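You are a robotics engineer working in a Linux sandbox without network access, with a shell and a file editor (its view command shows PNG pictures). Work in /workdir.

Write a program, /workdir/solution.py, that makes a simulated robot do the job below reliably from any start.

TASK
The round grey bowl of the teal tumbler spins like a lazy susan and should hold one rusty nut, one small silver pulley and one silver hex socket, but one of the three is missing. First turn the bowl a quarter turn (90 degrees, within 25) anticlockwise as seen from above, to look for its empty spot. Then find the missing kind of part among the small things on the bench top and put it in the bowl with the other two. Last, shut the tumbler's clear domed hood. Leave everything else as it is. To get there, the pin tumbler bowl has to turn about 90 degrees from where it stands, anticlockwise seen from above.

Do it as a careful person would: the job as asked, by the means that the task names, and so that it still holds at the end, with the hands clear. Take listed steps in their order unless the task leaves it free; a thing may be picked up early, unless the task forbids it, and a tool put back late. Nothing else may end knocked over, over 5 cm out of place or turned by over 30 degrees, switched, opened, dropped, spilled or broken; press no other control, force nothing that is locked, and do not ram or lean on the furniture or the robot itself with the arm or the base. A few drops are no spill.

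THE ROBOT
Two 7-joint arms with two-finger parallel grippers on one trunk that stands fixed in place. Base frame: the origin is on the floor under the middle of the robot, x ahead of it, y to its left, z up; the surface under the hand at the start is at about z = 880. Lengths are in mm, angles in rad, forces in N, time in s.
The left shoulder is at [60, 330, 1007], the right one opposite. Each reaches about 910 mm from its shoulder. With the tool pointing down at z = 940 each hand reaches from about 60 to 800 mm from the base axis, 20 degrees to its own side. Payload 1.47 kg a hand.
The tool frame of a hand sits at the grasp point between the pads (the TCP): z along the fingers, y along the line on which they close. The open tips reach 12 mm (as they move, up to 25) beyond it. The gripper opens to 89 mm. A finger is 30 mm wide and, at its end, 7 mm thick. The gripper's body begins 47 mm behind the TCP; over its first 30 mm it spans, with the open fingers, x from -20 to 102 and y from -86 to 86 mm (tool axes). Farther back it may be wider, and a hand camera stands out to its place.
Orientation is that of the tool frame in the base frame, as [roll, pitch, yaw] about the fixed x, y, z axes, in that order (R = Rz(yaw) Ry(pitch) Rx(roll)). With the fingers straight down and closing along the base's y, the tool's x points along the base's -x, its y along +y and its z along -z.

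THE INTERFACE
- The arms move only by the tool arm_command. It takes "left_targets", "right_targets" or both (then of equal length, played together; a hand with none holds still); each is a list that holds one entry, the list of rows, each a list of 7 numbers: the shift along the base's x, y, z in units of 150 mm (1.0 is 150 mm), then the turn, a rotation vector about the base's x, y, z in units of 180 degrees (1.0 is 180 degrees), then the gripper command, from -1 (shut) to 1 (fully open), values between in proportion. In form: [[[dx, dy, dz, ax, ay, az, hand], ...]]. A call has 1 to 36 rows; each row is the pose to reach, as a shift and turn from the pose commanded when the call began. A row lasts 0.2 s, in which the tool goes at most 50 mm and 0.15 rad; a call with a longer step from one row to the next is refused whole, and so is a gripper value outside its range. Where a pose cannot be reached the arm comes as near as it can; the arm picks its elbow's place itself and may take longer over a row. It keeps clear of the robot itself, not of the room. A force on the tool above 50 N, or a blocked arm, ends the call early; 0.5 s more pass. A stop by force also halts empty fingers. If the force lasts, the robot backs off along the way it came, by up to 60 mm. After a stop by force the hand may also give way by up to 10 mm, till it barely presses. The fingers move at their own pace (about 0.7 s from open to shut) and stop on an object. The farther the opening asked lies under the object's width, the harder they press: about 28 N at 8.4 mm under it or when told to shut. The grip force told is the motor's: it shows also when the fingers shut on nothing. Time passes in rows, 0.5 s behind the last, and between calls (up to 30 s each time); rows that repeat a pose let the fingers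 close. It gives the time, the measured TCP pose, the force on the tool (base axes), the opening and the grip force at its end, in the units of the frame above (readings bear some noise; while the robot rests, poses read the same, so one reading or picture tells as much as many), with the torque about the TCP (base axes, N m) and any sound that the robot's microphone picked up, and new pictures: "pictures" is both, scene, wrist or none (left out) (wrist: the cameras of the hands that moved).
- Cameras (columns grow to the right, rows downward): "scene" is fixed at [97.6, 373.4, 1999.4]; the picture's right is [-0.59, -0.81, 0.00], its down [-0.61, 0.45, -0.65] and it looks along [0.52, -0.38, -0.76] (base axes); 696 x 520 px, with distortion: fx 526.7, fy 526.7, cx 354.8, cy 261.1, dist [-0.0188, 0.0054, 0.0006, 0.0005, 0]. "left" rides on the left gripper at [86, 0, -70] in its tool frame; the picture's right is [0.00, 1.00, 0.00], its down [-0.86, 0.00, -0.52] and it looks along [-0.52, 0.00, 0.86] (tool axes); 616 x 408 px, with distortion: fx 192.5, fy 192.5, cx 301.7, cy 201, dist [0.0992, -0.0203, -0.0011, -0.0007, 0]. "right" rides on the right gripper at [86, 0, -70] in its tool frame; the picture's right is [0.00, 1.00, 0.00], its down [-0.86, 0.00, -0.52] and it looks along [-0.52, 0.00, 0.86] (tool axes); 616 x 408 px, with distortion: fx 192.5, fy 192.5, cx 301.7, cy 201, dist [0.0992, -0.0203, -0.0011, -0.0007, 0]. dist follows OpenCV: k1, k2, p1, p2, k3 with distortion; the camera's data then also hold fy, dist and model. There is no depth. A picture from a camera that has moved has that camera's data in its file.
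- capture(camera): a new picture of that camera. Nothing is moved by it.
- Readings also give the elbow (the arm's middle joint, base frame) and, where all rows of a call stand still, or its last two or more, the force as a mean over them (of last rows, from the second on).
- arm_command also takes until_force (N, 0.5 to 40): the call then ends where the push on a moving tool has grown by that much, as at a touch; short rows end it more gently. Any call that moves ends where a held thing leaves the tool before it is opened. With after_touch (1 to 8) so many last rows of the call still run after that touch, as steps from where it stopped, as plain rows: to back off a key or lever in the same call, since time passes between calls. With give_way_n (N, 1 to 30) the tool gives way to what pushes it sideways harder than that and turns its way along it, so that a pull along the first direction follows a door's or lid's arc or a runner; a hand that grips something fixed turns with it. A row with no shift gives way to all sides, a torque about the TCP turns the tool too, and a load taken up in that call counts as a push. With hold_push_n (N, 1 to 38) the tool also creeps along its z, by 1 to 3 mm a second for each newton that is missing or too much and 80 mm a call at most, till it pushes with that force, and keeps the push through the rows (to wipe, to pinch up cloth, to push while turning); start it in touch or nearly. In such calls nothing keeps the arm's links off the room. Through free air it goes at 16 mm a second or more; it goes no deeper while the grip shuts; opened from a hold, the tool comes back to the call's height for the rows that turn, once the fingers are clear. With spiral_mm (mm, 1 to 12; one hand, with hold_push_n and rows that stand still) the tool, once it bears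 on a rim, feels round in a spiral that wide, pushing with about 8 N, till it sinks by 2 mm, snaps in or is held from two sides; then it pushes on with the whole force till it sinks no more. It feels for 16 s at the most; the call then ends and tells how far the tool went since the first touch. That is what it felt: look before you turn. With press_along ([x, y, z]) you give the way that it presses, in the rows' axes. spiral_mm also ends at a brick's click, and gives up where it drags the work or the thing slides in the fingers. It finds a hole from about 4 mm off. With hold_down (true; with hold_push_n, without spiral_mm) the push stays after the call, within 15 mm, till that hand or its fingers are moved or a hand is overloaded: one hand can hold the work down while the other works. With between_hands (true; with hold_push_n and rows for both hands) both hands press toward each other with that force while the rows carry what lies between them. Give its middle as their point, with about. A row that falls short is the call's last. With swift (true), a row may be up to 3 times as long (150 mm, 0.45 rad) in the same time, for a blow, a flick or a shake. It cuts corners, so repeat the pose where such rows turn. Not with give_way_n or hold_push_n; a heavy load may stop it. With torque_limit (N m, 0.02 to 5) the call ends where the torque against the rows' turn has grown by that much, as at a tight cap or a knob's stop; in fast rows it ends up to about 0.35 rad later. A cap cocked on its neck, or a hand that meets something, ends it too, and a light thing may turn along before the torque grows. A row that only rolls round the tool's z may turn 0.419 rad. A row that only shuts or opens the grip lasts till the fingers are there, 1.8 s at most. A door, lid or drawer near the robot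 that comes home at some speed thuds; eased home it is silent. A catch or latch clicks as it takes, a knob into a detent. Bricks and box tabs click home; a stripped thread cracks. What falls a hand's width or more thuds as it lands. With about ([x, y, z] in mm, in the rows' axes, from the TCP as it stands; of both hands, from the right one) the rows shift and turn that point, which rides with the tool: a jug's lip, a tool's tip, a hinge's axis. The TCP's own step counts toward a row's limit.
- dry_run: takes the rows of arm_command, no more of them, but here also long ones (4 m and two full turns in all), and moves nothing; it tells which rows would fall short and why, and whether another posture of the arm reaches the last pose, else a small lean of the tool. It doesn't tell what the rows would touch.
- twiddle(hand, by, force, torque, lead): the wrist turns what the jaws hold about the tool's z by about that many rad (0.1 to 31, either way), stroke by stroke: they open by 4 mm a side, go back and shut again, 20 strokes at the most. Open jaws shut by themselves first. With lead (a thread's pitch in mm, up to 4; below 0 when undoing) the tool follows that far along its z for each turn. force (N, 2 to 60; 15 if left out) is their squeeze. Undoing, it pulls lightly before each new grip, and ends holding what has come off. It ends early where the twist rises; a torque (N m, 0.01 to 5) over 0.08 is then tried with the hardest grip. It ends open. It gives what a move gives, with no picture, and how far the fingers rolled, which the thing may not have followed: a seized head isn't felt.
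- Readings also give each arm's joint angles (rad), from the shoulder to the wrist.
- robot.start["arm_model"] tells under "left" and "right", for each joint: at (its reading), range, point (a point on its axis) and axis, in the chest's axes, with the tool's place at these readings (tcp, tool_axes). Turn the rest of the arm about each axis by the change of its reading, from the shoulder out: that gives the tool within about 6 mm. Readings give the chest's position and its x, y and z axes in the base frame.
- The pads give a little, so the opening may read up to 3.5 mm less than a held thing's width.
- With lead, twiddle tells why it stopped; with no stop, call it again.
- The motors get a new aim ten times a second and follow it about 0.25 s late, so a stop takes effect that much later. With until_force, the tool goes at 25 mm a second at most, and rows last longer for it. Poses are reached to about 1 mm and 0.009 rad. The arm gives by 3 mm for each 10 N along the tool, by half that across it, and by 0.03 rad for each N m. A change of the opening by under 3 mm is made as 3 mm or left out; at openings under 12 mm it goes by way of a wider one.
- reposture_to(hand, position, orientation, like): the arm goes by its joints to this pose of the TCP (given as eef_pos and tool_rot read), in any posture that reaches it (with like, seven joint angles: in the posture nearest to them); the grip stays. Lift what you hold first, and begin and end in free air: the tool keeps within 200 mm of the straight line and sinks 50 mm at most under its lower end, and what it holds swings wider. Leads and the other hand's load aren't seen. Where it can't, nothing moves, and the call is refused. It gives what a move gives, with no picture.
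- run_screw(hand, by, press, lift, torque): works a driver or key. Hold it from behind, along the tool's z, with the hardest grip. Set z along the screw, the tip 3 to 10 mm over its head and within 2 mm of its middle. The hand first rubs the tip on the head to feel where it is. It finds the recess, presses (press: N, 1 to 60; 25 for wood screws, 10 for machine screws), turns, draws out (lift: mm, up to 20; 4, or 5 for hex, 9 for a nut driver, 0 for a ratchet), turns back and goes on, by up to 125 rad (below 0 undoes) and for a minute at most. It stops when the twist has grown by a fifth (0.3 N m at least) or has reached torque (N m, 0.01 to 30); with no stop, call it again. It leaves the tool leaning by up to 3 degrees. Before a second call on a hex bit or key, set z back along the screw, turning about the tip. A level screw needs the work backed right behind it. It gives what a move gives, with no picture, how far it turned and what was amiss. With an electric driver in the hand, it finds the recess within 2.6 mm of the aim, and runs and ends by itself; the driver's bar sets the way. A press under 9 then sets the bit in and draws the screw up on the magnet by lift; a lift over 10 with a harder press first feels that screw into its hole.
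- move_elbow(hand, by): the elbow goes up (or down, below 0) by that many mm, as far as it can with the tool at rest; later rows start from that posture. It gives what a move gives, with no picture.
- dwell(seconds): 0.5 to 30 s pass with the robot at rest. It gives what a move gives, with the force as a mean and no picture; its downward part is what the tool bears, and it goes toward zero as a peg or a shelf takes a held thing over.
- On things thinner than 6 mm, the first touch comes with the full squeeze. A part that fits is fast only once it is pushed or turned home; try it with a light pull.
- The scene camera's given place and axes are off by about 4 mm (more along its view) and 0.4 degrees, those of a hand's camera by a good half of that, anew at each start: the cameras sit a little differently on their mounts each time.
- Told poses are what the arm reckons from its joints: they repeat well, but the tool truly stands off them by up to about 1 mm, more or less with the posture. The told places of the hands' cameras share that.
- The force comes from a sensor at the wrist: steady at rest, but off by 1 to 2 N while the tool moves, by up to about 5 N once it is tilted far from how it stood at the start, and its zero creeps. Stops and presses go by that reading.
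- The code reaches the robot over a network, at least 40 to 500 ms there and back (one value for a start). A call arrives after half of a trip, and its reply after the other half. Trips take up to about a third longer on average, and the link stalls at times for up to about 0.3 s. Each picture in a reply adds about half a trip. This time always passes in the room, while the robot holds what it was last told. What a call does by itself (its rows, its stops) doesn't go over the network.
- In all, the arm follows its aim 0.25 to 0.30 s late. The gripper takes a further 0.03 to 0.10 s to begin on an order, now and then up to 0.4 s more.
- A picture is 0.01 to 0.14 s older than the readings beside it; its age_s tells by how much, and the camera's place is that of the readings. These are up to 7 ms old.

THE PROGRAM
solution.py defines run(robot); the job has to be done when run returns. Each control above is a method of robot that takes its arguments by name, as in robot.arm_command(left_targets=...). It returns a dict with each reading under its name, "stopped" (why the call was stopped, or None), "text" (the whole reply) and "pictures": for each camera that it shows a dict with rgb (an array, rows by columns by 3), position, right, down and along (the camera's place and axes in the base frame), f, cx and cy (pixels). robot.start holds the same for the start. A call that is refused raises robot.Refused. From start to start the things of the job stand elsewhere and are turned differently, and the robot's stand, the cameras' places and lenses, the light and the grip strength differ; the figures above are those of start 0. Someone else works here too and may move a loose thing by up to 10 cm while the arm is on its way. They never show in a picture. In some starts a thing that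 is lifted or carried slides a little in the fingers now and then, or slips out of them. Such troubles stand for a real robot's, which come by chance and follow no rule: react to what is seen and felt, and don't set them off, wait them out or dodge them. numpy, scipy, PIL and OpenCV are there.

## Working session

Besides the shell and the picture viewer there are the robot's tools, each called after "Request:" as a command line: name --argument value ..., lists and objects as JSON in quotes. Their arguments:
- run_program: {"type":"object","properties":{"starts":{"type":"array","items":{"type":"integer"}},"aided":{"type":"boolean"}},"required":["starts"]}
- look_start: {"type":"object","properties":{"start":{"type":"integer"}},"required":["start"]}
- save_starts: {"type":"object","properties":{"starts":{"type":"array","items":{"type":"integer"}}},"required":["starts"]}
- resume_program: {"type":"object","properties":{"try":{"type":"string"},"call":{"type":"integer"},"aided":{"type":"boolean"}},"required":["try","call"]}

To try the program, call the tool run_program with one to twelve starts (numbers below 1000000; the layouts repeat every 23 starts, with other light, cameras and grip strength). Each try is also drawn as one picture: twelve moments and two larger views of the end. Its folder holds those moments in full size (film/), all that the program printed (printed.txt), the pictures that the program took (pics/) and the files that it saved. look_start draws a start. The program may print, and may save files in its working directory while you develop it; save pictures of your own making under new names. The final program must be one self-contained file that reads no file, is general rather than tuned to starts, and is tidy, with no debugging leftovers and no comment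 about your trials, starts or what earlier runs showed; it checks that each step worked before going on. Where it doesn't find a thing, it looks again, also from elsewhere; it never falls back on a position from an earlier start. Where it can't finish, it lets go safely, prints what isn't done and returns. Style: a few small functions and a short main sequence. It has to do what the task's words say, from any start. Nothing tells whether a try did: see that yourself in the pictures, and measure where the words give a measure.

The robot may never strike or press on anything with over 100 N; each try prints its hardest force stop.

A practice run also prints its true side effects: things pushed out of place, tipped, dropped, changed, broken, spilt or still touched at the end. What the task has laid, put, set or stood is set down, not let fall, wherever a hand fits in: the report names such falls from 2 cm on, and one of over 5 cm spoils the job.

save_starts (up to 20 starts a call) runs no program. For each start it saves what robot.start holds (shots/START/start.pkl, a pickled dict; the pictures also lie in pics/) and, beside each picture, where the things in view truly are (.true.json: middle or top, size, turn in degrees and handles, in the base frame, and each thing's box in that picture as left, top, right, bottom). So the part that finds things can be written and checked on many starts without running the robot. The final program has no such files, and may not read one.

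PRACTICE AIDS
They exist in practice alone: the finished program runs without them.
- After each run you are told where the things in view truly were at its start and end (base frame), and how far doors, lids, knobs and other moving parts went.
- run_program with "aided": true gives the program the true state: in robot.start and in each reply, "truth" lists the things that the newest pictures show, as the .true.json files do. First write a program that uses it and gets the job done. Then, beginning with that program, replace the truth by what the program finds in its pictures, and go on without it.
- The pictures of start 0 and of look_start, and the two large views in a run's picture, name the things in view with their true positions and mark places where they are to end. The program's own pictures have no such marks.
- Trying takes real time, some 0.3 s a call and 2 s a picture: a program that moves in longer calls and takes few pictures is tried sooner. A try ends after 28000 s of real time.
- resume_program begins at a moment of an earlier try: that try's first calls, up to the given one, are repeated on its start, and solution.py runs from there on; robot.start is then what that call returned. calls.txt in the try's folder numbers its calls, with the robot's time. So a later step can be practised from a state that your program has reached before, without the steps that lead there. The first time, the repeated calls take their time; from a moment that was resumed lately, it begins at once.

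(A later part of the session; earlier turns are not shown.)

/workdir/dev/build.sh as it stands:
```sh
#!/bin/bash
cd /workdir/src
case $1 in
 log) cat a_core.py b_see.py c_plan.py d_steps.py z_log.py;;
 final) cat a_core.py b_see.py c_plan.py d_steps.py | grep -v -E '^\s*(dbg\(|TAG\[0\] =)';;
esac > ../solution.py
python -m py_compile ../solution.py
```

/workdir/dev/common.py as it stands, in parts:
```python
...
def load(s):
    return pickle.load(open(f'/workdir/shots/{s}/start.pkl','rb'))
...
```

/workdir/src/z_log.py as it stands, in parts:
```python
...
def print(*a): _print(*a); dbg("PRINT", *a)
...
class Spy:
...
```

```bash
cd /workdir && ls runs/022_start276 runs/022_start276/pics | head -30; ls runs/022_start276/pics | grep png | tr '\n' ' '; echo; sed -n 60,220p runs/022_start276/calls.txt | awk '{printf "%s:%s:%s  ", $1,$2,substr($4,1,5)}'; cat dev/t_room.py
```

```text
runs/022_start276:
calls.txt
film
film.png
pics
printed.txt
solution.py

runs/022_start276/pics:
000_left.json
000_left.png
000_right.json
000_right.png
000_scene.json
000_scene.png
008_left.json
008_left.png
012_left.json
012_left.png
017_left.json
017_left.png
022_left.json
022_left.png
025_left.json
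025_left.png
041_left.json
041_left.png
045_left.json
045_left.png
060_left.json
000_left.png 000_right.png 000_scene.png 008_left.png 012_left.png 017_left.png 022_left.png 025_left.png 041_left.png 045_left.png 060_left.png 064_left.png 073_left.png 079_left.png 085_left.png 090_left.png 094_left.png 099_left.png 103_left.png 108_left.png 112_left.png 129_left.png 132_left.png 141_left.png 146_left.png 152_left.png 156_left.png 161_left.png 165_left.png 169_left.png 173_left.png 178_left.png 199_left.png 202_left.png 210_left.png 216_left.png 221_left.png 225_left.png 229_left.png 234_left.png 238_left.png 242_left.png 246_left.png 261_left.png 264_left.png 273_left.png 278_left.png 283_left.png 287_left.png 291_left.png 296_left.png 300_left.png 304_left.png 308_left.png 316_left.png 320_left.png 324_left.png 329_left.png 335_left.png 340_left.png 344_left.png 348_left.png 
60:97.6:move_  61:98.8:dwell  62:99.1:captu  63:99.4:dry_r  64:101.1:arm_c  65:102.3:move_  66:103.5:dwell  67:103.7:captu  68:104.0:dry_r  69:106.1:arm_c  70:107.3:dwell  71:107.5:captu  72:107.7:dry_r  73:109.2:arm_c  74:110.4:dwell  75:110.6:captu  76:111.0:dry_r  77:112.8:arm_c  78:114.0:dwell  79:114.2:captu  80:114.5:dry_r  81:117.0:arm_c  82:118.2:dwell  83:118.4:captu  84:118.7:dry_r  85:119.8:arm_c  86:121.0:dwell  87:121.1:captu  88:121.4:dry_r  89:123.5:arm_c  90:124.7:dwell  91:124.9:captu  92:127.5:arm_c  93:144.2:arm_c  94:156.5:arm_c  95:161.9:arm_c  96:164.9:arm_c  97:166.3:arm_c  98:167.6:arm_c  99:172.1:arm_c  100:174.6:arm_c  101:176.1:move_  102:177.2:dwell  103:177.4:captu  104:178.9:arm_c  105:180.1:dwell  106:180.2:captu  107:181.8:arm_c  108:184.7:arm_c  109:185.6:repos  110:185.8:dry_r  111:187.7:arm_c  112:188.9:move_  113:190.1:dwell  114:190.3:captu  115:190.6:dry_r  116:191.9:arm_c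  117:193.1:move_  118:194.3:dwell  119:194.5:captu  120:194.8:dry_r  121:196.3:arm_c  122:197.5:move_  123:198.7:dwell  124:198.8:captu  125:199.1:dry_r  126:200.6:arm_c  127:201.8:dwell  128:202.0:captu  129:202.3:dry_r  130:203.8:arm_c  131:205.0:dwell  132:205.2:captu  133:205.4:dry_r  134:207.3:arm_c  135:208.5:dwell  136:208.7:captu  137:209.0:dry_r  138:210.9:arm_c  139:212.1:dwell  140:212.3:captu  141:212.6:dry_r  142:213.7:arm_c  143:214.9:dwell  144:215.0:captu  145:215.3:dry_r  146:216.8:arm_c  147:217.9:dwell  148:218.2:captu  149:220.2:arm_c  150:236.6:arm_c  151:248.3:arm_c  152:251.2:arm_c  153:254.3:arm_c  154:255.6:arm_c  155:258.4:arm_c  156:266.0:arm_c  157:268.6:arm_c  158:271.4:arm_c  159:272.5:arm_c  160:274.6:arm_c  161:277.2:arm_c  162:278.7:arm_c  163:279.9:move_  164:281.1:dwell  165:281.2:captu  166:282.6:arm_c  167:283.8:dwell  168:283.9:captu  169:285.4:arm_c  170:289.0:arm_c  171:290.1:repos  172:290.2:dry_r  173:292.2:arm_c  174:293.4:move_  175:294.6:dwell  176:294.8:captu  177:295.0:dry_r  178:296.3:arm_c  179:297.5:move_  180:298.7:dwell  181:298.9:captu  182:299.2:dry_r  183:300.8:arm_c  184:302.0:move_  185:303.2:dwell  186:303.3:captu  187:303.6:dry_r  188:305.8:arm_c  189:307.0:dwell  190:307.1:captu  191:307.4:dry_r  192:309.0:arm_c  193:310.1:dwell  194:310.4:captu  195:310.6:dry_r  196:312.5:arm_c  197:313.6:dwell  198:313.8:captu  199:314.2:dry_r  200:315.9:arm_c  201:317.1:dwell  202:317.3:captu  203:317.6:dry_r  204:318.8:arm_c  205:320.0:dwell  206:320.2:captu  207:320.5:dry_r  208:321.9:arm_c  209:323.1:dwell  210:323.3:captu  211:325.2:arm_c  212:341.8:arm_c  213:351.5:arm_c  214:354.5:arm_c  215:355.9:arm_c  216:358.7:arm_c  217:361.5:arm_c  218:362.8:arm_c  219:364.1:arm_c  220:366.5:arm_c  import sys; sys.path.insert(0,'/workdir/dev')
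from rig import *
def groups(V):
    out=[];cur=[]
    for t,v in V:
        if t=='survey':
            if len(cur)>=8 and np.linalg.norm(v.position-cur[0].position)<8: out.append(cur); cur=[]
            cur.append(v)
        elif cur: out.append(cur); cur=[]
    return out+([cur] if cur else [])
def mapimg(S,room):
    a=np.full(room.taken.shape+(3,),230,np.uint8); a[room.taken]=(120,120,255); a[room.to_tall<0]=(60,60,60)
    def px(x,y): return int((y-room.Y[0])/2),int((x-room.X[0])/2)
    for x0,y0,x1,y1 in ((-114,-510,126,-250),(-130,270,130,610)): cv2.rectangle(a,px(x0,y0),px(x1,y1),(255,0,0),1)
    return a[::-1,::-1]
if __name__=='__main__':
    S=build('a_core','b_see','c_plan')
    V,T=ucal(S,sys.argv[1]); G=groups(V); print([len(g) for g in G]); g=G[int(sys.argv[2])]
    ims=[mapimg(S,S.Room(T,g[:8]))]+([mapimg(S,S.Room(T,g))] if len(g)>8 else [])
    m=np.hstack(ims)
    pics=np.hstack([cv2.resize(g[i].rgb.astype(np.uint8),None,fx=.89,fy=.89) for i in map(int,sys.argv[3:])])
    W=max(m.shape[1],pics.shape[1]); save(np.vstack([np.pad(x,((0,0),(0,W-x.shape[1]),(0,0))) for x in (m,pics)]),'/tmp/m.png')
```

View /workdir/runs/022_start276/film.png

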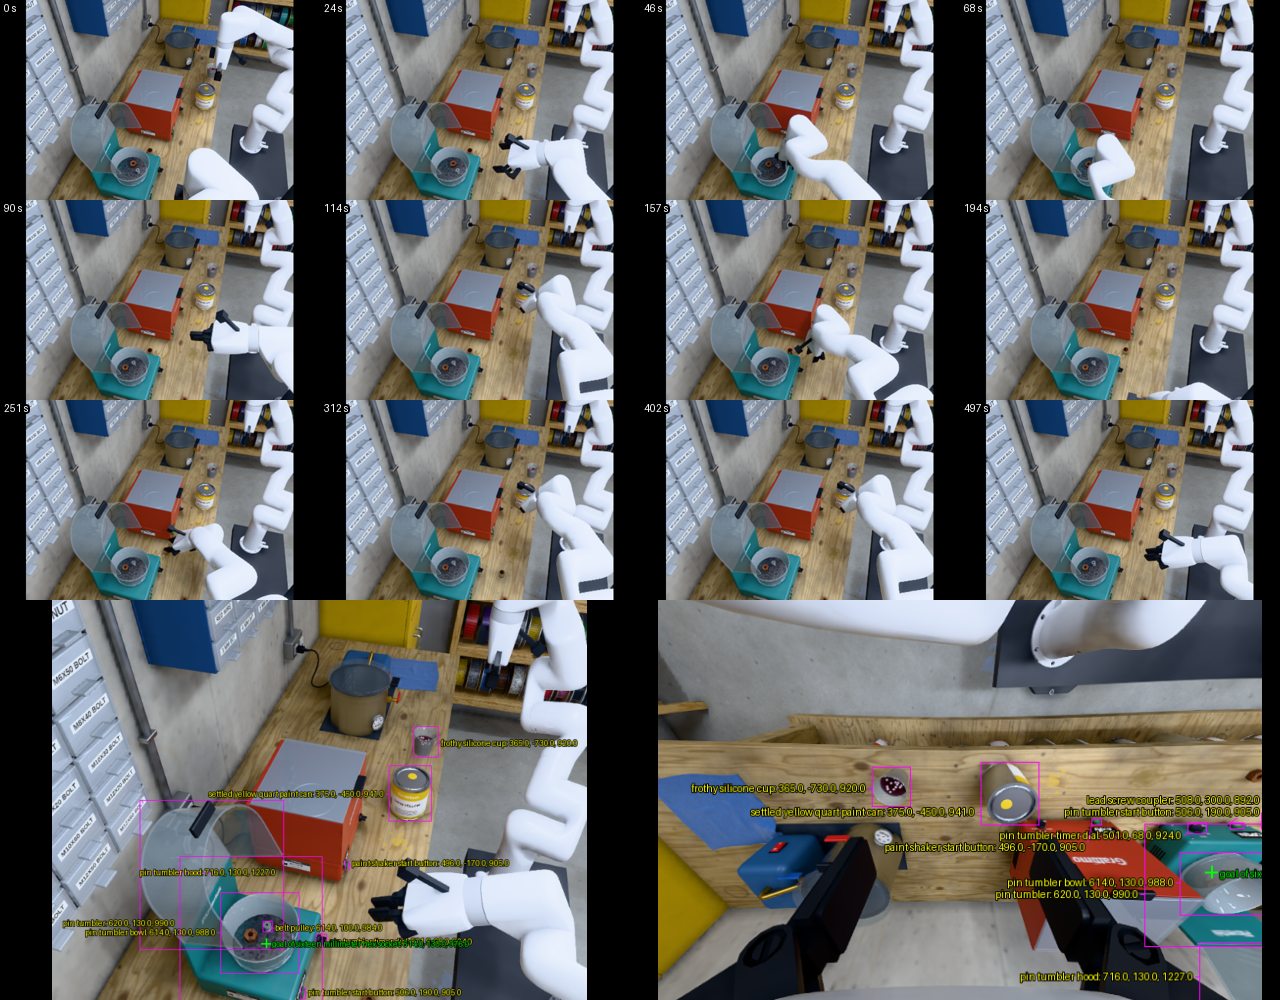

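```bash
cd /workdir && python - <<'E'
import cv2,numpy as np
P='runs/022_start276/pics/'
ids=[261,264,273,278,283,287,291,296,300,304,308,316,320,324,329,335,340,344,348]
def sheet(ids,name):
    ims=[cv2.putText(cv2.imread(P+f'{i:03d}_left.png'),str(i),(5,20),0,.7,(0,0,255),2) for i in ids]
    while len(ims)%3: ims.append(ims[0]*0)
    cv2.imwrite(name,np.vstack([np.hstack(ims[i:i+3]) for i in range(0,len(ims),3)]))
sheet(ids[2:11],'/tmp/s1.png'); sheet(ids[11:]+[261],'/tmp/s2.png')
E
sed -n 210,228p runs/022_start276/calls.txt
```

```text
210 323.3 s capture
211 325.2 s arm_command
212 341.8 s arm_command
213 351.5 s arm_command
214 354.5 s arm_command
215 355.9 s arm_command
216 358.7 s arm_command
217 361.5 s arm_command
218 362.8 s arm_command
219 364.1 s arm_command
220 366.5 s arm_command
221 367.9 s move_elbow
222 369.1 s dwell
223 369.3 s capture
224 370.9 s arm_command
225 372.0 s dwell
226 372.2 s capture
227 373.8 s arm_command
228 377.5 s arm_command
```

View /tmp/s1.png

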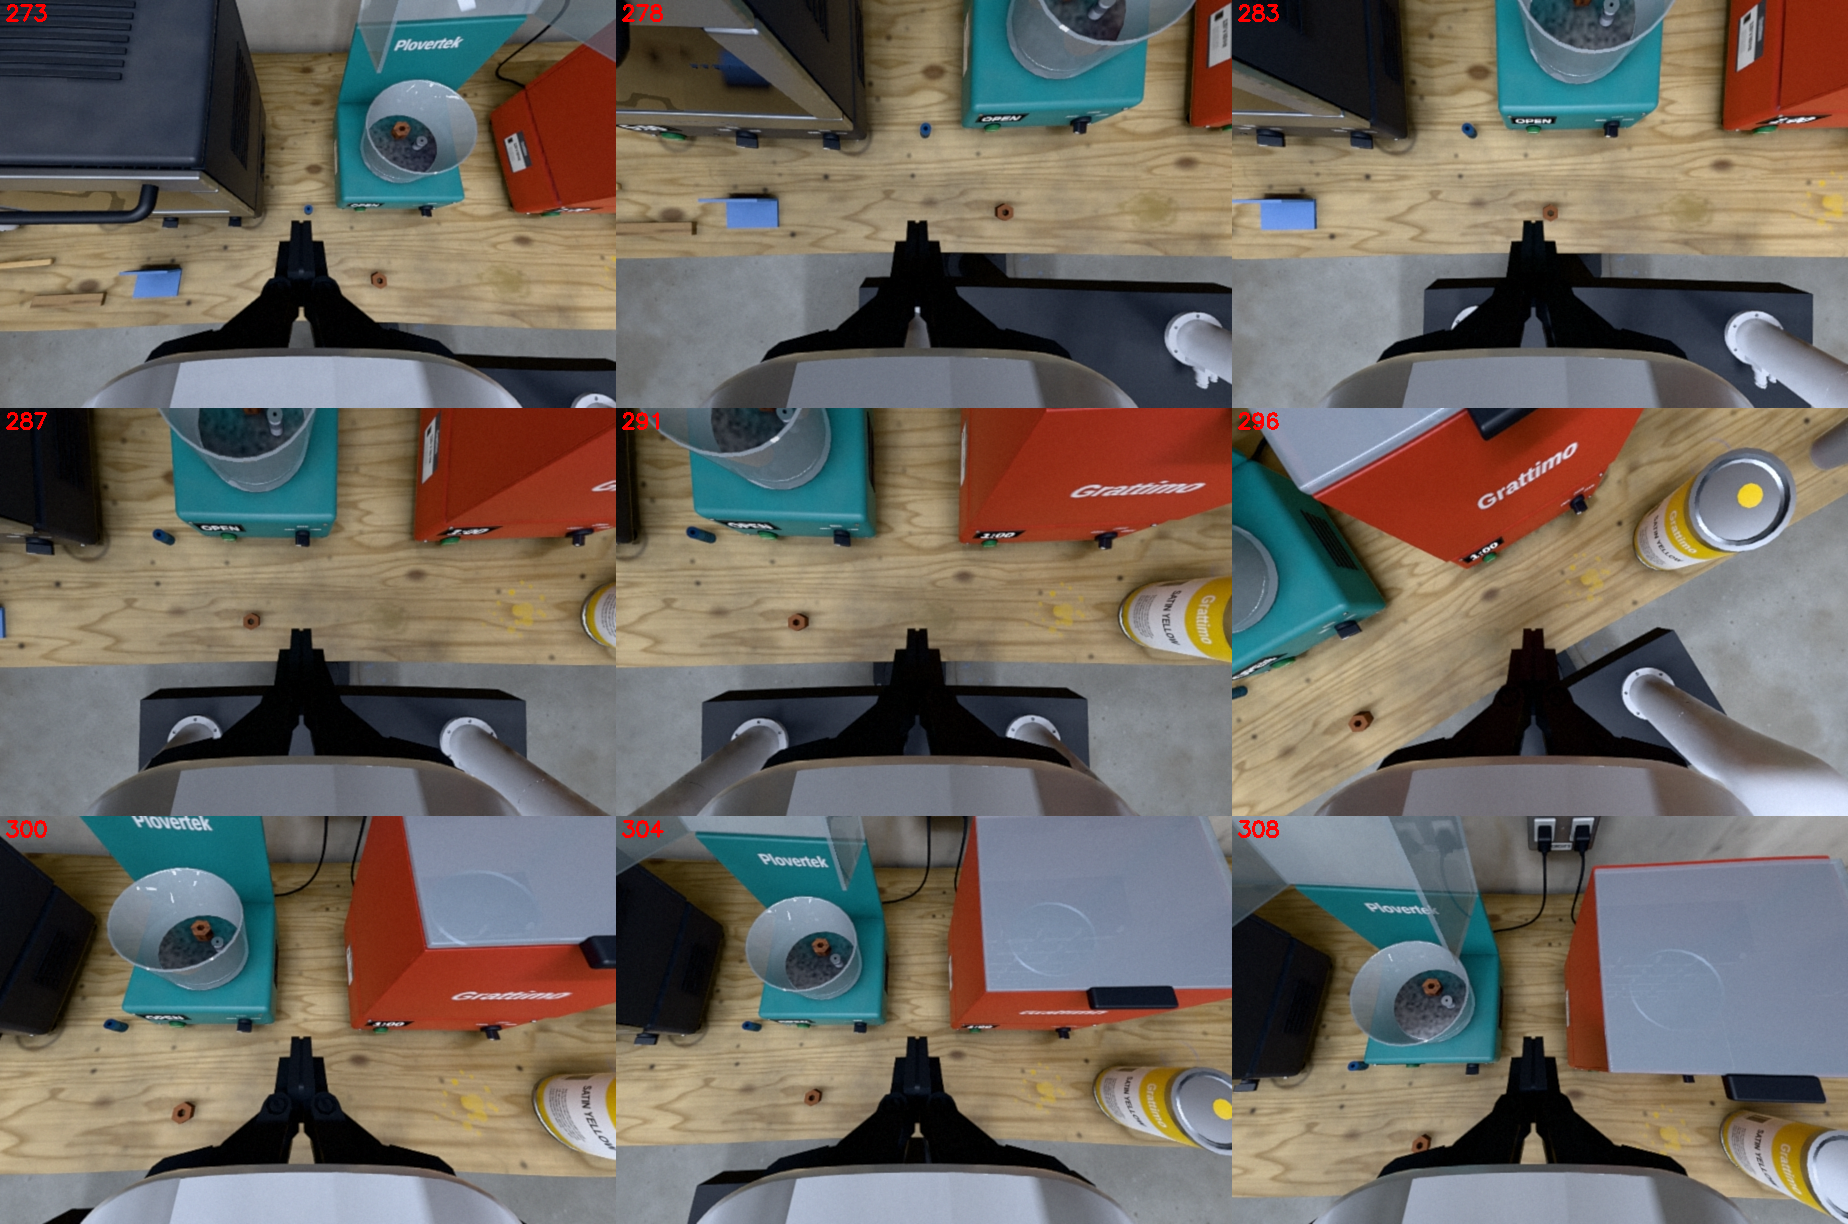

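View /tmp/s2.png

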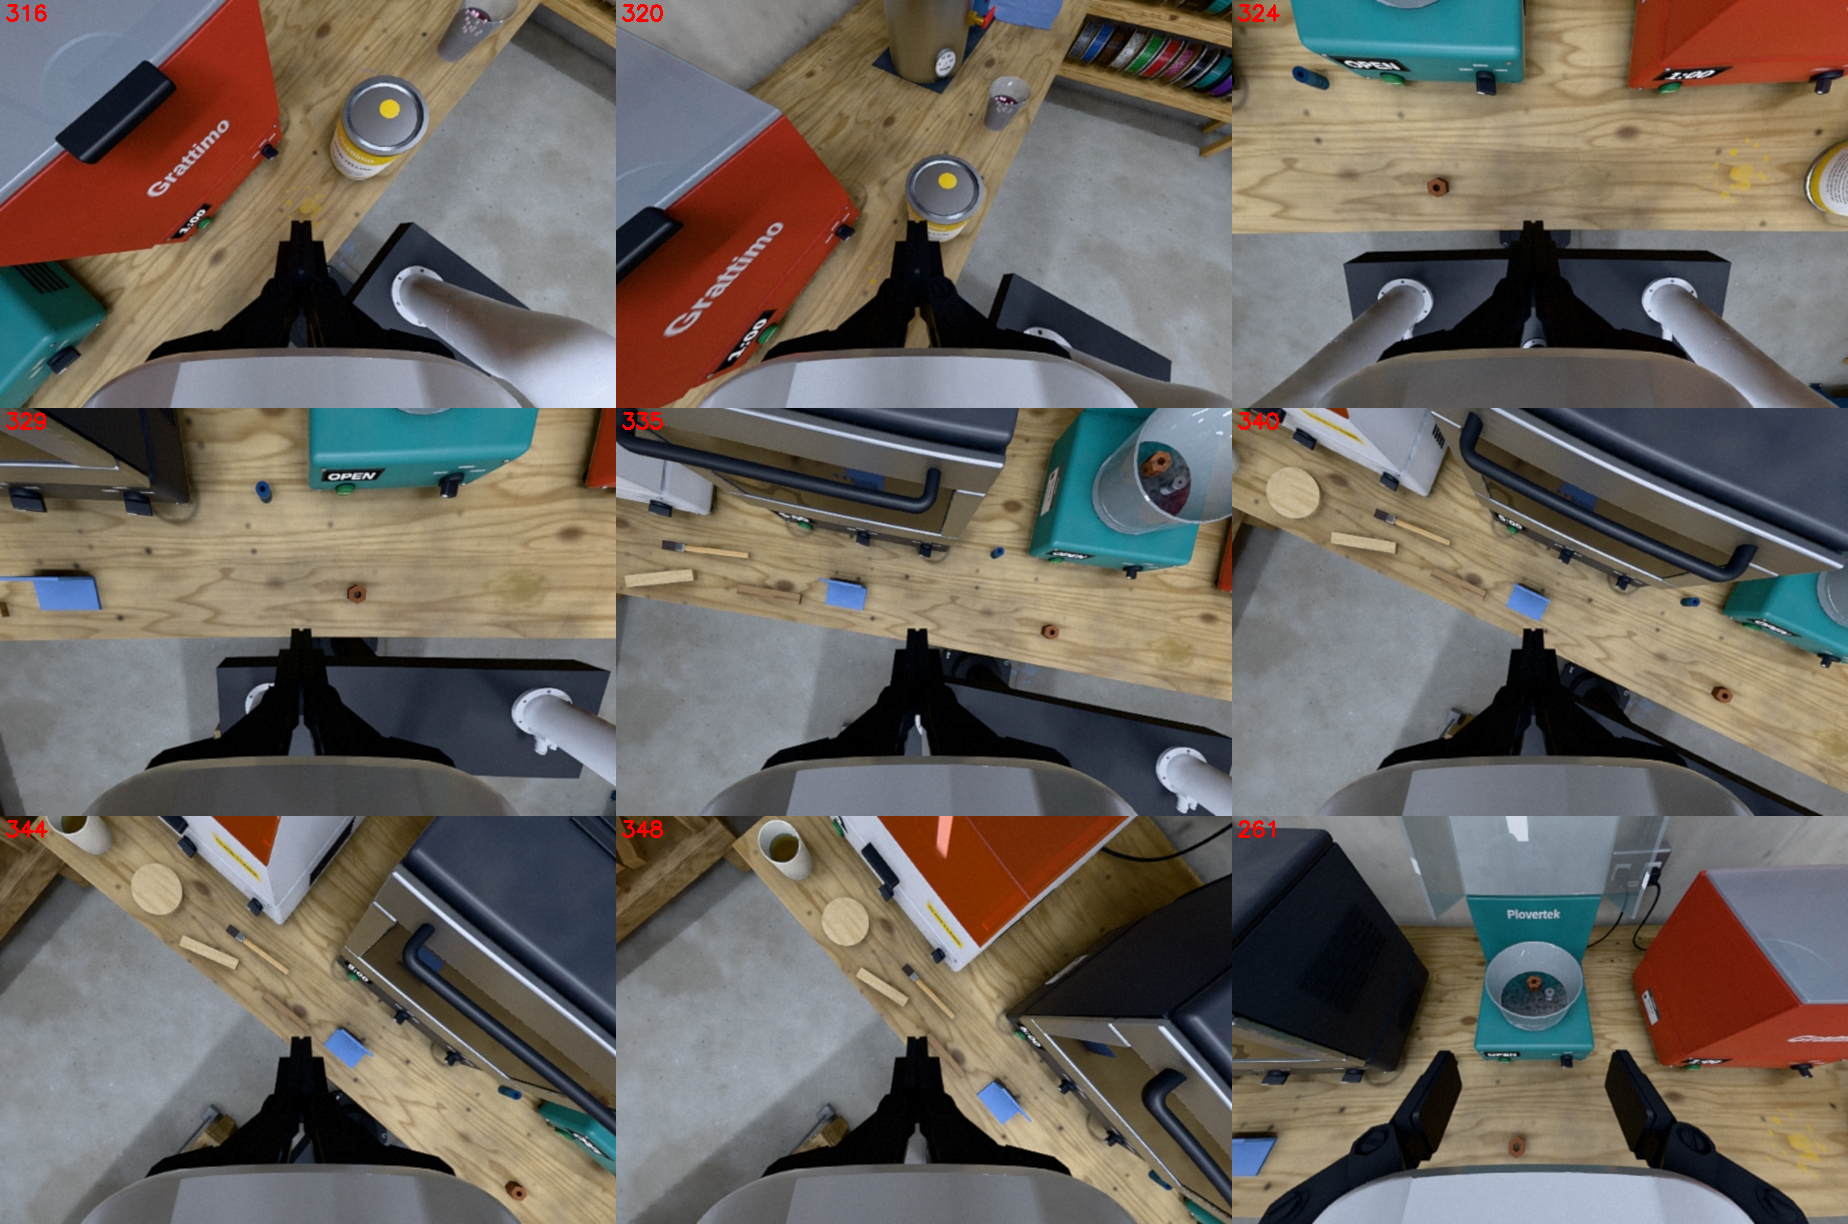

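```bash
cd /workdir && python - <<'E'
import cv2,numpy as np
P='runs/022_start276/pics/'
ims=[cv2.resize(cv2.imread(P+f'{i:03d}_left.png')[270:370,250:350],None,fx=3,fy=3,interpolation=cv2.INTER_CUBIC) for i in (324,329,287,291)]
cv2.imwrite('/tmp/s3.png',np.hstack(ims))
E
cat > solution.py <<'E'
def run(robot):
    s = robot.start
    print(s["left_eef_pos"], s["left_tool_rot"], s["left_grip_width"], s["stopped"], s["text"][-300:])
    for k in range(8):
        r = robot.capture(camera="scene")
        print(r.get("time_s"), [(t["name"], t.get("centre")) for t in r.get("truth", []) if "socket" in t["name"]])
    r = robot.capture(camera="left")
    print([(t["name"], t.get("centre")) for t in r.get("truth", []) if "socket" in t["name"]])
E
```

```text
(no output)
```

View /tmp/s3.png

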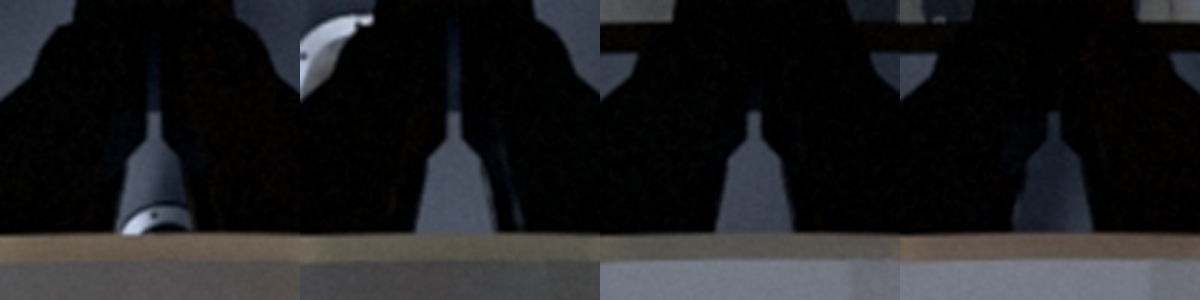

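Request:
resume_program --try "022_start276" --call 217 --aided true

```text
start 276: the program ran to its end; ended at 364 s after 9 calls; force stops 0; side effects: socket is still touched; picture: runs/023_start276/film.png
truly, at the start (base frame, mm): pin tumbler bowl middle [614.0, 130.0, 988.0], turned to -0.0 degrees (shut 0.0, open 360.0); sixteen millimeter hex socket middle [581.0, -27.0, 897.0], turned -98.0 degrees; pin tumbler bowl floor top [614.0, 130.0, 976.0], turned -90.0 degrees; pin tumbler hood middle [716.0, 130.0, 1227.0], turned to 110.0 degrees (shut 0.0, open 110.0); paint shaker lid middle [609.0, -250.0, 1124.0], turned to -0.0 degrees (shut 0.0, open 110.0); settled yellow quart paint can middle [375.0, -450.0, 941.0], turned -90.0 degrees; powder coat oven door middle [485.0, 570.0, 1068.0], turned to -0.0 degrees (shut 0.0, open 85.0); paint shaker timer dial middle [491.0, -332.0, 924.0], turned to 0.0 degrees (shut 0.0, open 120.0); powder coat oven timer dial middle [481.0, 448.0, 924.0], turned to 0.0 degrees (shut 0.0, open 120.0); paint shaker cradle middle [614.0, -250.0, 998.0], slid to -0.0 (shut -30.0, open 30.0); lead screw coupler middle [508.0, 300.0, 892.0], turned 90.0 degrees; pin tumbler start button middle [506.0, 190.0, 905.0], slid to -0.0 (shut 0.0, open 3.0); paint shaker start button middle [496.0, -170.0, 905.0], slid to -0.0 (shut 0.0, open 3.0); belt pulley middle [584.0, 130.0, 984.0], turned 90.0 degrees; powder coat oven heat dial middle [481.0, 570.0, 924.0], turned to 0.0 degrees (shut 0.0, open 120.0); paint shaker middle [620.0, -250.0, 1000.0], turned -90.0 degrees
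truly, at the end (base frame, mm): pin tumbler bowl middle [614.0, 130.0, 988.0], turned to 89.6 degrees (shut 0.0, open 360.0); sixteen millimeter hex socket middle [415.0, 130.0, 1081.0], turned -104.0 degrees; pin tumbler bowl floor top [614.0, 130.0, 976.0], turned 0.0 degrees; pin tumbler hood middle [716.0, 130.0, 1227.0], turned to 110.0 degrees (shut 0.0, open 110.0); pin tumbler timer dial middle [501.0, 68.0, 924.0], turned to 0.0 degrees (shut 0.0, open 120.0); pin tumbler start button middle [506.0, 190.0, 905.0], slid to -0.0 (shut 0.0, open 3.0); belt pulley middle [614.0, 100.0, 984.0], turned 180.0 degrees; pin tumbler middle [620.0, 130.0, 990.0], turned -90.0 degrees; lead screw coupler middle [508.0, 300.0, 892.0], turned 90.0 degrees; paint shaker start button middle [496.0, -170.0, 905.0], slid to -0.0 (shut 0.0, open 3.0); powder coat oven timer dial middle [481.0, 448.0, 924.0], turned to 0.0 degrees (shut 0.0, open 120.0); settled yellow quart paint can middle [375.0, -450.0, 941.0], turned -90.0 degrees; frothy silicone cup middle [365.0, -730.0, 920.0], turned 90.0 degrees; paint shaker lid middle [609.0, -250.0, 1124.0], turned to -0.0 degrees (shut 0.0, open 110.0); paint shaker cradle middle [614.0, -250.0, 998.0], slid to -0.0 (shut -30.0, open 30.0); powder coat oven door middle [485.0, 570.0, 1068.0], turned to -0.0 degrees (shut 0.0, open 85.0)
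truly, parts that move: pin tumbler bowl turns from 0 (shut) to 360 (open) degrees: -0 at the start, -0 to 89.6 on the way, 89.6 at the end; pin tumbler hood turns from 0 (shut) to 110 (open) degrees: 110 at the start, 110 to 110 on the way, 110 at the end; paint shaker lid turns from 0 (shut) to 110 (open) degrees: -0 at the start, -0 to -0 on the way, -0 at the end; powder coat oven door turns from 0 (shut) to 85 (open) degrees: -0 at the start, -0 to -0 on the way, -0 at the end; paint shaker timer dial turns from 0 (shut) to 120 (open) degrees: 0 at the start, 0 to 0 on the way, 0 at the end; powder coat oven timer dial turns from 0 (shut) to 120 (open) degrees: 0 at the start, 0 to 0 on the way, 0 at the end; paint shaker cradle slides from -30 (shut) to 30 (open) mm: -0 at the start, -0 to -0 on the way, -0 at the end; pin tumbler start button slides from 0 (shut) to 3 (open) mm: -0 at the start, -0 to -0 on the way, -0 at the end
[414.9, 129.6, 1100.0] [3.138, -0.171, -0.557] 25.2 None right_grasp_force: 0.1
right_joint angles: [1.306, -0.97, -0.469, 1.21, -0.946, 2.665, -3.004]
right_elbow: [26.1, -544.1, 1211.0]
left joints allow a turn about the tool's z of: [3.84, -3.316]
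chest position: [-0.1, 0.1, 1007.1]
chest axes: [[1.0, 0.0, -0.0001], [0.0, 1.0, 0.0], [0.0001, 0.0, 1.0]]
None [('sixteen millimeter hex socket', [415.0, 130.0, 1081.0])]
None [('sixteen millimeter hex socket', [415.0, 130.0, 1081.0])]
None [('sixteen millimeter hex socket', [415.0, 130.0, 1081.0])]
None [('sixteen millimeter hex socket', [415.0, 130.0, 1081.0])]
None [('sixteen millimeter hex socket', [415.0, 130.0, 1081.0])]
None [('sixteen millimeter hex socket', [415.0, 130.0, 1081.0])]
None [('sixteen millimeter hex socket', [415.0, 130.0, 1081.0])]
None [('sixteen millimeter hex socket', [415.0, 130.0, 1081.0])]
[('sixteen millimeter hex socket', [415.0, 130.0, 1081.0])]
```

```bash
cd /workdir && cat > solution.py <<'E'
def run(robot):
    s = robot.start
    print(s["left_eef_pos"], s["left_tool_rot"], s["left_grip_width"], s["stopped"], [l for l in s["text"].split("\n") if "heard" in l])
    for k in range(12):
        r = robot.capture(camera="scene")
        print([t.get("centre") for t in r.get("truth", []) if "socket" in t["name"]], end=" ")
    r = robot.dwell(seconds=2)
    print([l for l in r["text"].split("\n") if "heard" in l])
    r = robot.capture(camera="left")
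    print([(t["name"], t.get("centre")) for t in r.get("truth", []) if "socket" in t["name"]])
E
```

```text
(no output)
```

Request:
resume_program --try "022_start276" --call 218 --aided true

```text
start 276: the program ran to its end; ended at 369 s after 14 calls; force stops 0; side effects: socket is still touched; picture: runs/024_start276/film.png
truly, at the start (base frame, mm): pin tumbler bowl middle [614.0, 130.0, 988.0], turned to -0.0 degrees (shut 0.0, open 360.0); sixteen millimeter hex socket middle [581.0, -27.0, 897.0], turned -98.0 degrees; pin tumbler bowl floor top [614.0, 130.0, 976.0], turned -90.0 degrees; pin tumbler hood middle [716.0, 130.0, 1227.0], turned to 110.0 degrees (shut 0.0, open 110.0); paint shaker lid middle [609.0, -250.0, 1124.0], turned to -0.0 degrees (shut 0.0, open 110.0); settled yellow quart paint can middle [375.0, -450.0, 941.0], turned -90.0 degrees; powder coat oven door middle [485.0, 570.0, 1068.0], turned to -0.0 degrees (shut 0.0, open 85.0); paint shaker timer dial middle [491.0, -332.0, 924.0], turned to 0.0 degrees (shut 0.0, open 120.0); powder coat oven timer dial middle [481.0, 448.0, 924.0], turned to 0.0 degrees (shut 0.0, open 120.0); paint shaker cradle middle [614.0, -250.0, 998.0], slid to -0.0 (shut -30.0, open 30.0); lead screw coupler middle [508.0, 300.0, 892.0], turned 90.0 degrees; pin tumbler start button middle [506.0, 190.0, 905.0], slid to -0.0 (shut 0.0, open 3.0); paint shaker start button middle [496.0, -170.0, 905.0], slid to -0.0 (shut 0.0, open 3.0); belt pulley middle [584.0, 130.0, 984.0], turned 90.0 degrees; powder coat oven heat dial middle [481.0, 570.0, 924.0], turned to 0.0 degrees (shut 0.0, open 120.0); paint shaker middle [620.0, -250.0, 1000.0], turned -90.0 degrees
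truly, at the end (base frame, mm): pin tumbler bowl middle [614.0, 130.0, 988.0], turned to 89.6 degrees (shut 0.0, open 360.0); sixteen millimeter hex socket middle [416.0, 130.0, 1082.0], turned -96.0 degrees; pin tumbler bowl floor top [614.0, 130.0, 976.0], turned 0.0 degrees; pin tumbler hood middle [716.0, 130.0, 1227.0], turned to 110.0 degrees (shut 0.0, open 110.0); pin tumbler timer dial middle [501.0, 68.0, 924.0], turned to 0.0 degrees (shut 0.0, open 120.0); pin tumbler start button middle [506.0, 190.0, 905.0], slid to -0.0 (shut 0.0, open 3.0); belt pulley middle [614.0, 100.0, 984.0], turned 180.0 degrees; pin tumbler middle [620.0, 130.0, 990.0], turned -90.0 degrees; lead screw coupler middle [508.0, 300.0, 892.0], turned 90.0 degrees; paint shaker start button middle [496.0, -170.0, 905.0], slid to -0.0 (shut 0.0, open 3.0); powder coat oven timer dial middle [481.0, 448.0, 924.0], turned to 0.0 degrees (shut 0.0, open 120.0); settled yellow quart paint can middle [375.0, -450.0, 941.0], turned -90.0 degrees; frothy silicone cup middle [365.0, -730.0, 920.0], turned 90.0 degrees; paint shaker lid middle [609.0, -250.0, 1124.0], turned to -0.0 degrees (shut 0.0, open 110.0); paint shaker cradle middle [614.0, -250.0, 998.0], slid to -0.0 (shut -30.0, open 30.0); powder coat oven door middle [485.0, 570.0, 1068.0], turned to -0.0 degrees (shut 0.0, open 85.0)
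truly, parts that move: pin tumbler bowl turns from 0 (shut) to 360 (open) degrees: -0 at the start, -0 to 89.6 on the way, 89.6 at the end; pin tumbler hood turns from 0 (shut) to 110 (open) degrees: 110 at the start, 110 to 110 on the way, 110 at the end; paint shaker lid turns from 0 (shut) to 110 (open) degrees: -0 at the start, -0 to -0 on the way, -0 at the end; powder coat oven door turns from 0 (shut) to 85 (open) degrees: -0 at the start, -0 to -0 on the way, -0 at the end; paint shaker timer dial turns from 0 (shut) to 120 (open) degrees: 0 at the start, 0 to 0 on the way, 0 at the end; powder coat oven timer dial turns from 0 (shut) to 120 (open) degrees: 0 at the start, 0 to 0 on the way, 0 at the end; paint shaker cradle slides from -30 (shut) to 30 (open) mm: -0 at the start, -0 to -0 on the way, -0 at the end; pin tumbler start button slides from 0 (shut) to 3 (open) mm: -0 at the start, -0 to -0 on the way, -0 at the end
[415.9, 129.6, 1100.4] [3.138, -0.173, -0.42] 25.2 None []
[[416.0, 130.0, 1082.0]] [[416.0, 130.0, 1082.0]] [[416.0, 130.0, 1082.0]] [[416.0, 130.0, 1082.0]] [[416.0, 130.0, 1082.0]] [[416.0, 130.0, 1082.0]] [[416.0, 130.0, 1082.0]] [[416.0, 130.0, 1082.0]] [[416.0, 130.0, 1082.0]] [[416.0, 130.0, 1082.0]] [[416.0, 130.0, 1082.0]] [[416.0, 130.0, 1082.0]] []
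[('sixteen millimeter hex socket', [416.0, 130.0, 1082.0])]
```

Request:
resume_program --try "022_start276" --call 219 --aided true

```text
start 276: the program ran to its end; ended at 370 s after 14 calls; force stops 0; side effects: socket is still touched; picture: runs/025_start276/film.png
truly, at the start (base frame, mm): pin tumbler bowl middle [614.0, 130.0, 988.0], turned to -0.0 degrees (shut 0.0, open 360.0); sixteen millimeter hex socket middle [581.0, -27.0, 897.0], turned -98.0 degrees; pin tumbler bowl floor top [614.0, 130.0, 976.0], turned -90.0 degrees; pin tumbler hood middle [716.0, 130.0, 1227.0], turned to 110.0 degrees (shut 0.0, open 110.0); paint shaker lid middle [609.0, -250.0, 1124.0], turned to -0.0 degrees (shut 0.0, open 110.0); settled yellow quart paint can middle [375.0, -450.0, 941.0], turned -90.0 degrees; powder coat oven door middle [485.0, 570.0, 1068.0], turned to -0.0 degrees (shut 0.0, open 85.0); paint shaker timer dial middle [491.0, -332.0, 924.0], turned to 0.0 degrees (shut 0.0, open 120.0); powder coat oven timer dial middle [481.0, 448.0, 924.0], turned to 0.0 degrees (shut 0.0, open 120.0); paint shaker cradle middle [614.0, -250.0, 998.0], slid to -0.0 (shut -30.0, open 30.0); lead screw coupler middle [508.0, 300.0, 892.0], turned 90.0 degrees; pin tumbler start button middle [506.0, 190.0, 905.0], slid to -0.0 (shut 0.0, open 3.0); paint shaker start button middle [496.0, -170.0, 905.0], slid to -0.0 (shut 0.0, open 3.0); belt pulley middle [584.0, 130.0, 984.0], turned 90.0 degrees; powder coat oven heat dial middle [481.0, 570.0, 924.0], turned to 0.0 degrees (shut 0.0, open 120.0); paint shaker middle [620.0, -250.0, 1000.0], turned -90.0 degrees
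truly, at the end (base frame, mm): pin tumbler bowl middle [614.0, 130.0, 988.0], turned to 89.6 degrees (shut 0.0, open 360.0); sixteen millimeter hex socket middle [416.0, 130.0, 1082.0], turned -96.0 degrees; pin tumbler bowl floor top [614.0, 130.0, 976.0], turned 0.0 degrees; pin tumbler hood middle [716.0, 130.0, 1227.0], turned to 110.0 degrees (shut 0.0, open 110.0); pin tumbler timer dial middle [501.0, 68.0, 924.0], turned to 0.0 degrees (shut 0.0, open 120.0); pin tumbler start button middle [506.0, 190.0, 905.0], slid to -0.0 (shut 0.0, open 3.0); belt pulley middle [614.0, 100.0, 984.0], turned 180.0 degrees; pin tumbler middle [620.0, 130.0, 990.0], turned -90.0 degrees; lead screw coupler middle [508.0, 300.0, 892.0], turned 90.0 degrees; paint shaker start button middle [496.0, -170.0, 905.0], slid to -0.0 (shut 0.0, open 3.0); powder coat oven timer dial middle [481.0, 448.0, 924.0], turned to 0.0 degrees (shut 0.0, open 120.0); settled yellow quart paint can middle [375.0, -450.0, 941.0], turned -90.0 degrees; frothy silicone cup middle [365.0, -730.0, 920.0], turned 90.0 degrees; paint shaker lid middle [609.0, -250.0, 1124.0], turned to -0.0 degrees (shut 0.0, open 110.0); paint shaker cradle middle [614.0, -250.0, 998.0], slid to -0.0 (shut -30.0, open 30.0); powder coat oven door middle [485.0, 570.0, 1068.0], turned to -0.0 degrees (shut 0.0, open 85.0)
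truly, parts that move: pin tumbler bowl turns from 0 (shut) to 360 (open) degrees: -0 at the start, -0 to 89.6 on the way, 89.6 at the end; pin tumbler hood turns from 0 (shut) to 110 (open) degrees: 110 at the start, 110 to 110 on the way, 110 at the end; paint shaker lid turns from 0 (shut) to 110 (open) degrees: -0 at the start, -0 to -0 on the way, -0 at the end; powder coat oven door turns from 0 (shut) to 85 (open) degrees: -0 at the start, -0 to -0 on the way, -0 at the end; paint shaker timer dial turns from 0 (shut) to 120 (open) degrees: 0 at the start, 0 to 0 on the way, 0 at the end; powder coat oven timer dial turns from 0 (shut) to 120 (open) degrees: 0 at the start, 0 to 0 on the way, 0 at the end; paint shaker cradle slides from -30 (shut) to 30 (open) mm: -0 at the start, -0 to -0 on the way, -0 at the end; pin tumbler start button slides from 0 (shut) to 3 (open) mm: -0 at the start, -0 to -0 on the way, -0 at the end
[415.9, 129.5, 1100.4] [3.138, -0.173, -0.422] 25.2 None []
[[416.0, 130.0, 1082.0]] [[416.0, 130.0, 1082.0]] [[416.0, 130.0, 1082.0]] [[416.0, 130.0, 1082.0]] [[416.0, 130.0, 1082.0]] [[416.0, 130.0, 1082.0]] [[416.0, 130.0, 1082.0]] [[416.0, 130.0, 1082.0]] [[416.0, 130.0, 1082.0]] [[416.0, 130.0, 1082.0]] [[416.0, 130.0, 1082.0]] [[416.0, 130.0, 1082.0]] []
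[('sixteen millimeter hex socket', [416.0, 130.0, 1082.0])]
```

```bash
cd /workdir && ls runs/022_start276/film; python - <<'E'
import cv2,numpy as np,glob
F=sorted(glob.glob('runs/022_start276/film/*'))
ims=[cv2.imread(f) for f in F]; print([i.shape for i in ims][:3])
a,b=ims[7],ims[11]
d=np.clip(np.abs(a.astype(int)-b).max(-1)*3,0,255).astype(np.uint8)
cv2.imwrite('/tmp/s3.png',np.hstack([b,cv2.cvtColor(d,cv2.COLOR_GRAY2BGR)]))
E
cat dev/slips.py | head -30; python dev/slips.py 2>&1 | tail -40 | cut -c1-200
```

```text
00_0s.png
01_24s.png
02_46s.png
03_68s.png
04_90s.png
05_114s.png
06_157s.png
07_194s.png
08_251s.png
09_312s.png
10_402s.png
11_497s.png
[(400, 640, 3), (400, 640, 3), (400, 640, 3)]
import sys,glob,pickle,numpy as np
np.set_printoptions(precision=0,suppress=True,linewidth=200)
for f in sorted(sum([glob.glob(f'/workdir/runs/{a}*/log.pkl') for a in sys.argv[1:]],[])):
    log=[e for e in pickle.load(open(f,'rb')) if 'left_eef_pos' in e]
    t0=None
    for a,e in zip(log,log[1:]):
        w=e['left_grip_width']
        if t0 is None and 20<w<38 and e['left_grasp_force']>10: t0=e['time_s']; F=e['left_grasp_force']; p0=np.array(e['left_eef_pos'])
        elif t0 is not None and 'left the tool' in (e['stopped'] or ''):
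            print(f.split('/')[3],'SLIP after %.1f'%(e['time_s']-t0),'F',F,p0,np.array(a['left_eef_pos']),np.array(e['left_eef_pos']),'w',w); t0=None
        elif t0 is not None and e['left_grasp_force']<10:
            print(f.split('/')[3],'ok %.1f'%(e['time_s']-t0),'F',F); t0=None
```

View /tmp/s3.png

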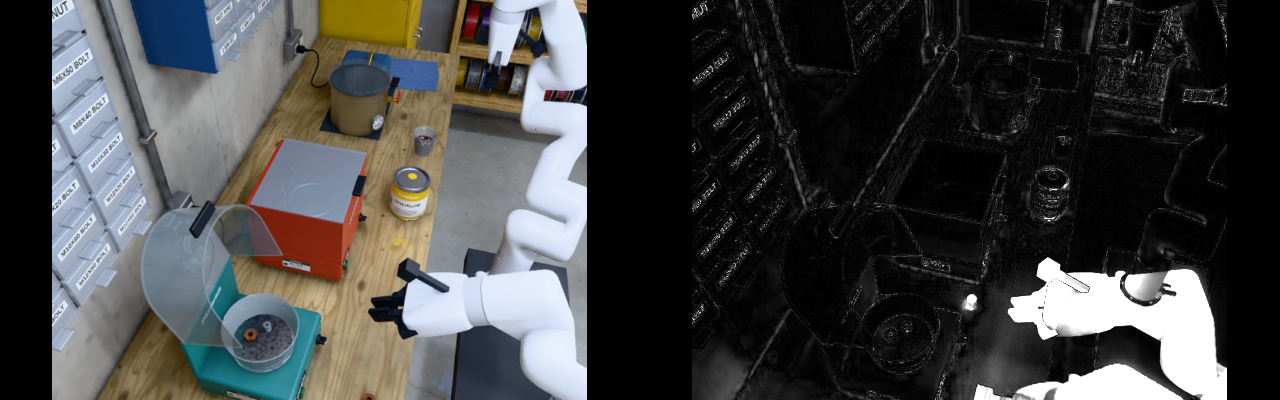

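```bash
cd /workdir && cat dev/drops.py; python - <<'E'
import glob,pickle,numpy as np
np.set_printoptions(precision=0,suppress=True,linewidth=200)
N="sixteen millimeter hex socket"
for f in sorted(glob.glob('/workdir/runs/0[01]*/log.pkl')+glob.glob('/workdir/runs/02*/log.pkl')):
    try: log=[e for e in pickle.load(open(f,'rb')) if 'left_eef_pos' in e]
    except Exception: continue
    last=-9
    for i,e in enumerate(log):
        if 'left the tool' in (e.get('stopped') or '') and i-last>3:
            last=i; p=np.array(e['left_eef_pos']); st=[x['state'].get(N) for x in log[i:i+32] if 'state' in x]; end=None
            if st and st[-1]: end=np.array(st[-1]['centre'])
            print(f.split('/')[3],'hand height %.0f'%(p[2]-880),p[:2], 'ended',end, None if end is None else 'rolled %.0f'%np.linalg.norm((end-p)[:2]))
E
```

```text
import sys,glob
for f in sorted(sum([glob.glob(f'/workdir/runs/{a}*/notes.txt') for a in sys.argv[1:]],[])):
    print('==',f.split('/')[3]); out=''; prev=''
    for l in open(f):
        l=l.strip()
        if l.startswith('parts'):
            if out: print(out)
            out=l[6:l.index(']')+5]
        elif l.startswith('TRUE'): out+=' T'+l[5:]
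        elif l.startswith('plan') and prev.startswith('TRUE'): out+=' G'+l[l.index(']')+1:]
        elif l.startswith('rake'): out+=' R'+l[l.index(']')+1:]
        elif l.startswith('width'): out+=' w'+l.split()[1]
        elif l.startswith('DROP'): out+=' >drop'
        elif l.startswith('PRINT'): out+=' !'+l[6:].replace('Trying again: ','')[:32]
        prev=l
    print(out)
007_start3 hand height 233 [499. 135.] ended [374.  44. 893.] rolled 154
008_start3 hand height 87 [ 396. -137.] ended [ 593.  140. 1082.] rolled 340
008_start3 hand height 193 [415.  83.] ended [593. 140. 989.] rolled 187
009_start45 hand height 163 [455. -25.] ended [ 445. -105.  893.] rolled 81
012_start107 hand height 84 [427.  17.] ended None None
012_start108 hand height 210 [411. 124.] ended None None
012_start115 hand height 87 [390. -42.] ended None None
012_start115 hand height 168 [395.  61.] ended None None
012_start115 hand height 160 [412.  99.] ended None None
012_start115 hand height 84 [465. 110.] ended None None
013_start31 hand height 79 [ 517. -259.] ended [ 471. -265.  893.] rolled 47
013_start31 hand height 78 [ 471. -218.] ended [ 477. -264.  893.] rolled 47
013_start31 hand height 67 [ 464. -265.] ended [450. -56. 892.] rolled 209
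013_start31 hand height 77 [452. -56.] ended [413.  20. 893.] rolled 85
013_start31 hand height 220 [465.  30.] ended [413.  20. 893.] rolled 53
017_start250 hand height 92 [641. -77.] ended None None
019_start35 hand height 86 [484. -98.] ended [484. -98. 897.] rolled 0
019_start46 hand height 221 [413. 131.] ended [437. 125. 899.] rolled 25
019_start46 hand height 220 [413. 132.] ended [ 412.  132. 1081.] rolled 1
019_start46 hand height 94 [452.  22.] ended [475. -18. 943.] rolled 46
019_start46 hand height 87 [469. -13.] ended [457.  -4. 942.] rolled 15
019_start46 hand height 220 [413. 132.] ended [408. 119. 893.] rolled 14
019_start46 hand height 58 [402. 117.] ended [ 415.  130. 1082.] rolled 18
019_start46 hand height 80 [462.   8.] ended [ 424.  138. 1084.] rolled 136
021_start35 hand height 84 [482.  11.] ended [505.   1. 893.] rolled 25
021_start35 hand height 74 [493.  -5.] ended [ 473.   73. 1086.] rolled 80
021_start35 hand height 110 [586. -75.] ended [ 462.   82. 1081.] rolled 200
021_start35 hand height 89 [474.  45.] ended [461.  74. 893.] rolled 32
021_start35 hand height 220 [462.  80.] ended [ 471.   73. 1087.] rolled 11
021_start35 hand height 152 [463.  81.] ended [ 466.   83. 1080.] rolled 4
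021_start35 hand height 84 [619. -71.] ended [538. -37. 893.] rolled 88
021_start35 hand height 82 [518. -40.] ended [ 472.   81. 1084.] rolled 130
021_start35 hand height 87 [540. -71.] ended [609. -64. 897.] rolled 70
```

```bash
cd /workdir && bash dev/build.sh log && cat >> solution.py <<'E'
_note = Spy.note
def note(self, name, kw, r):
    _note(self, name, kw, r)
    if "left the tool" in (r.get("stopped") or ""):
        path = []
        for _ in range(14):
            c = self.robot.capture(camera="scene" if _ % 2 else "left")
            path.append([t["centre"] for t in c.get("truth", []) if "socket" in t["name"]])
        d = self.robot.dwell(seconds=0.5)
        print("SLIP", r["time_s"], r["left_eef_pos"], path, [l for x in (r, d) for l in x["text"].split("\n") if "heard" in l])
Spy.note = note
E
python -m py_compile solution.py
```

```text
(no output)
```

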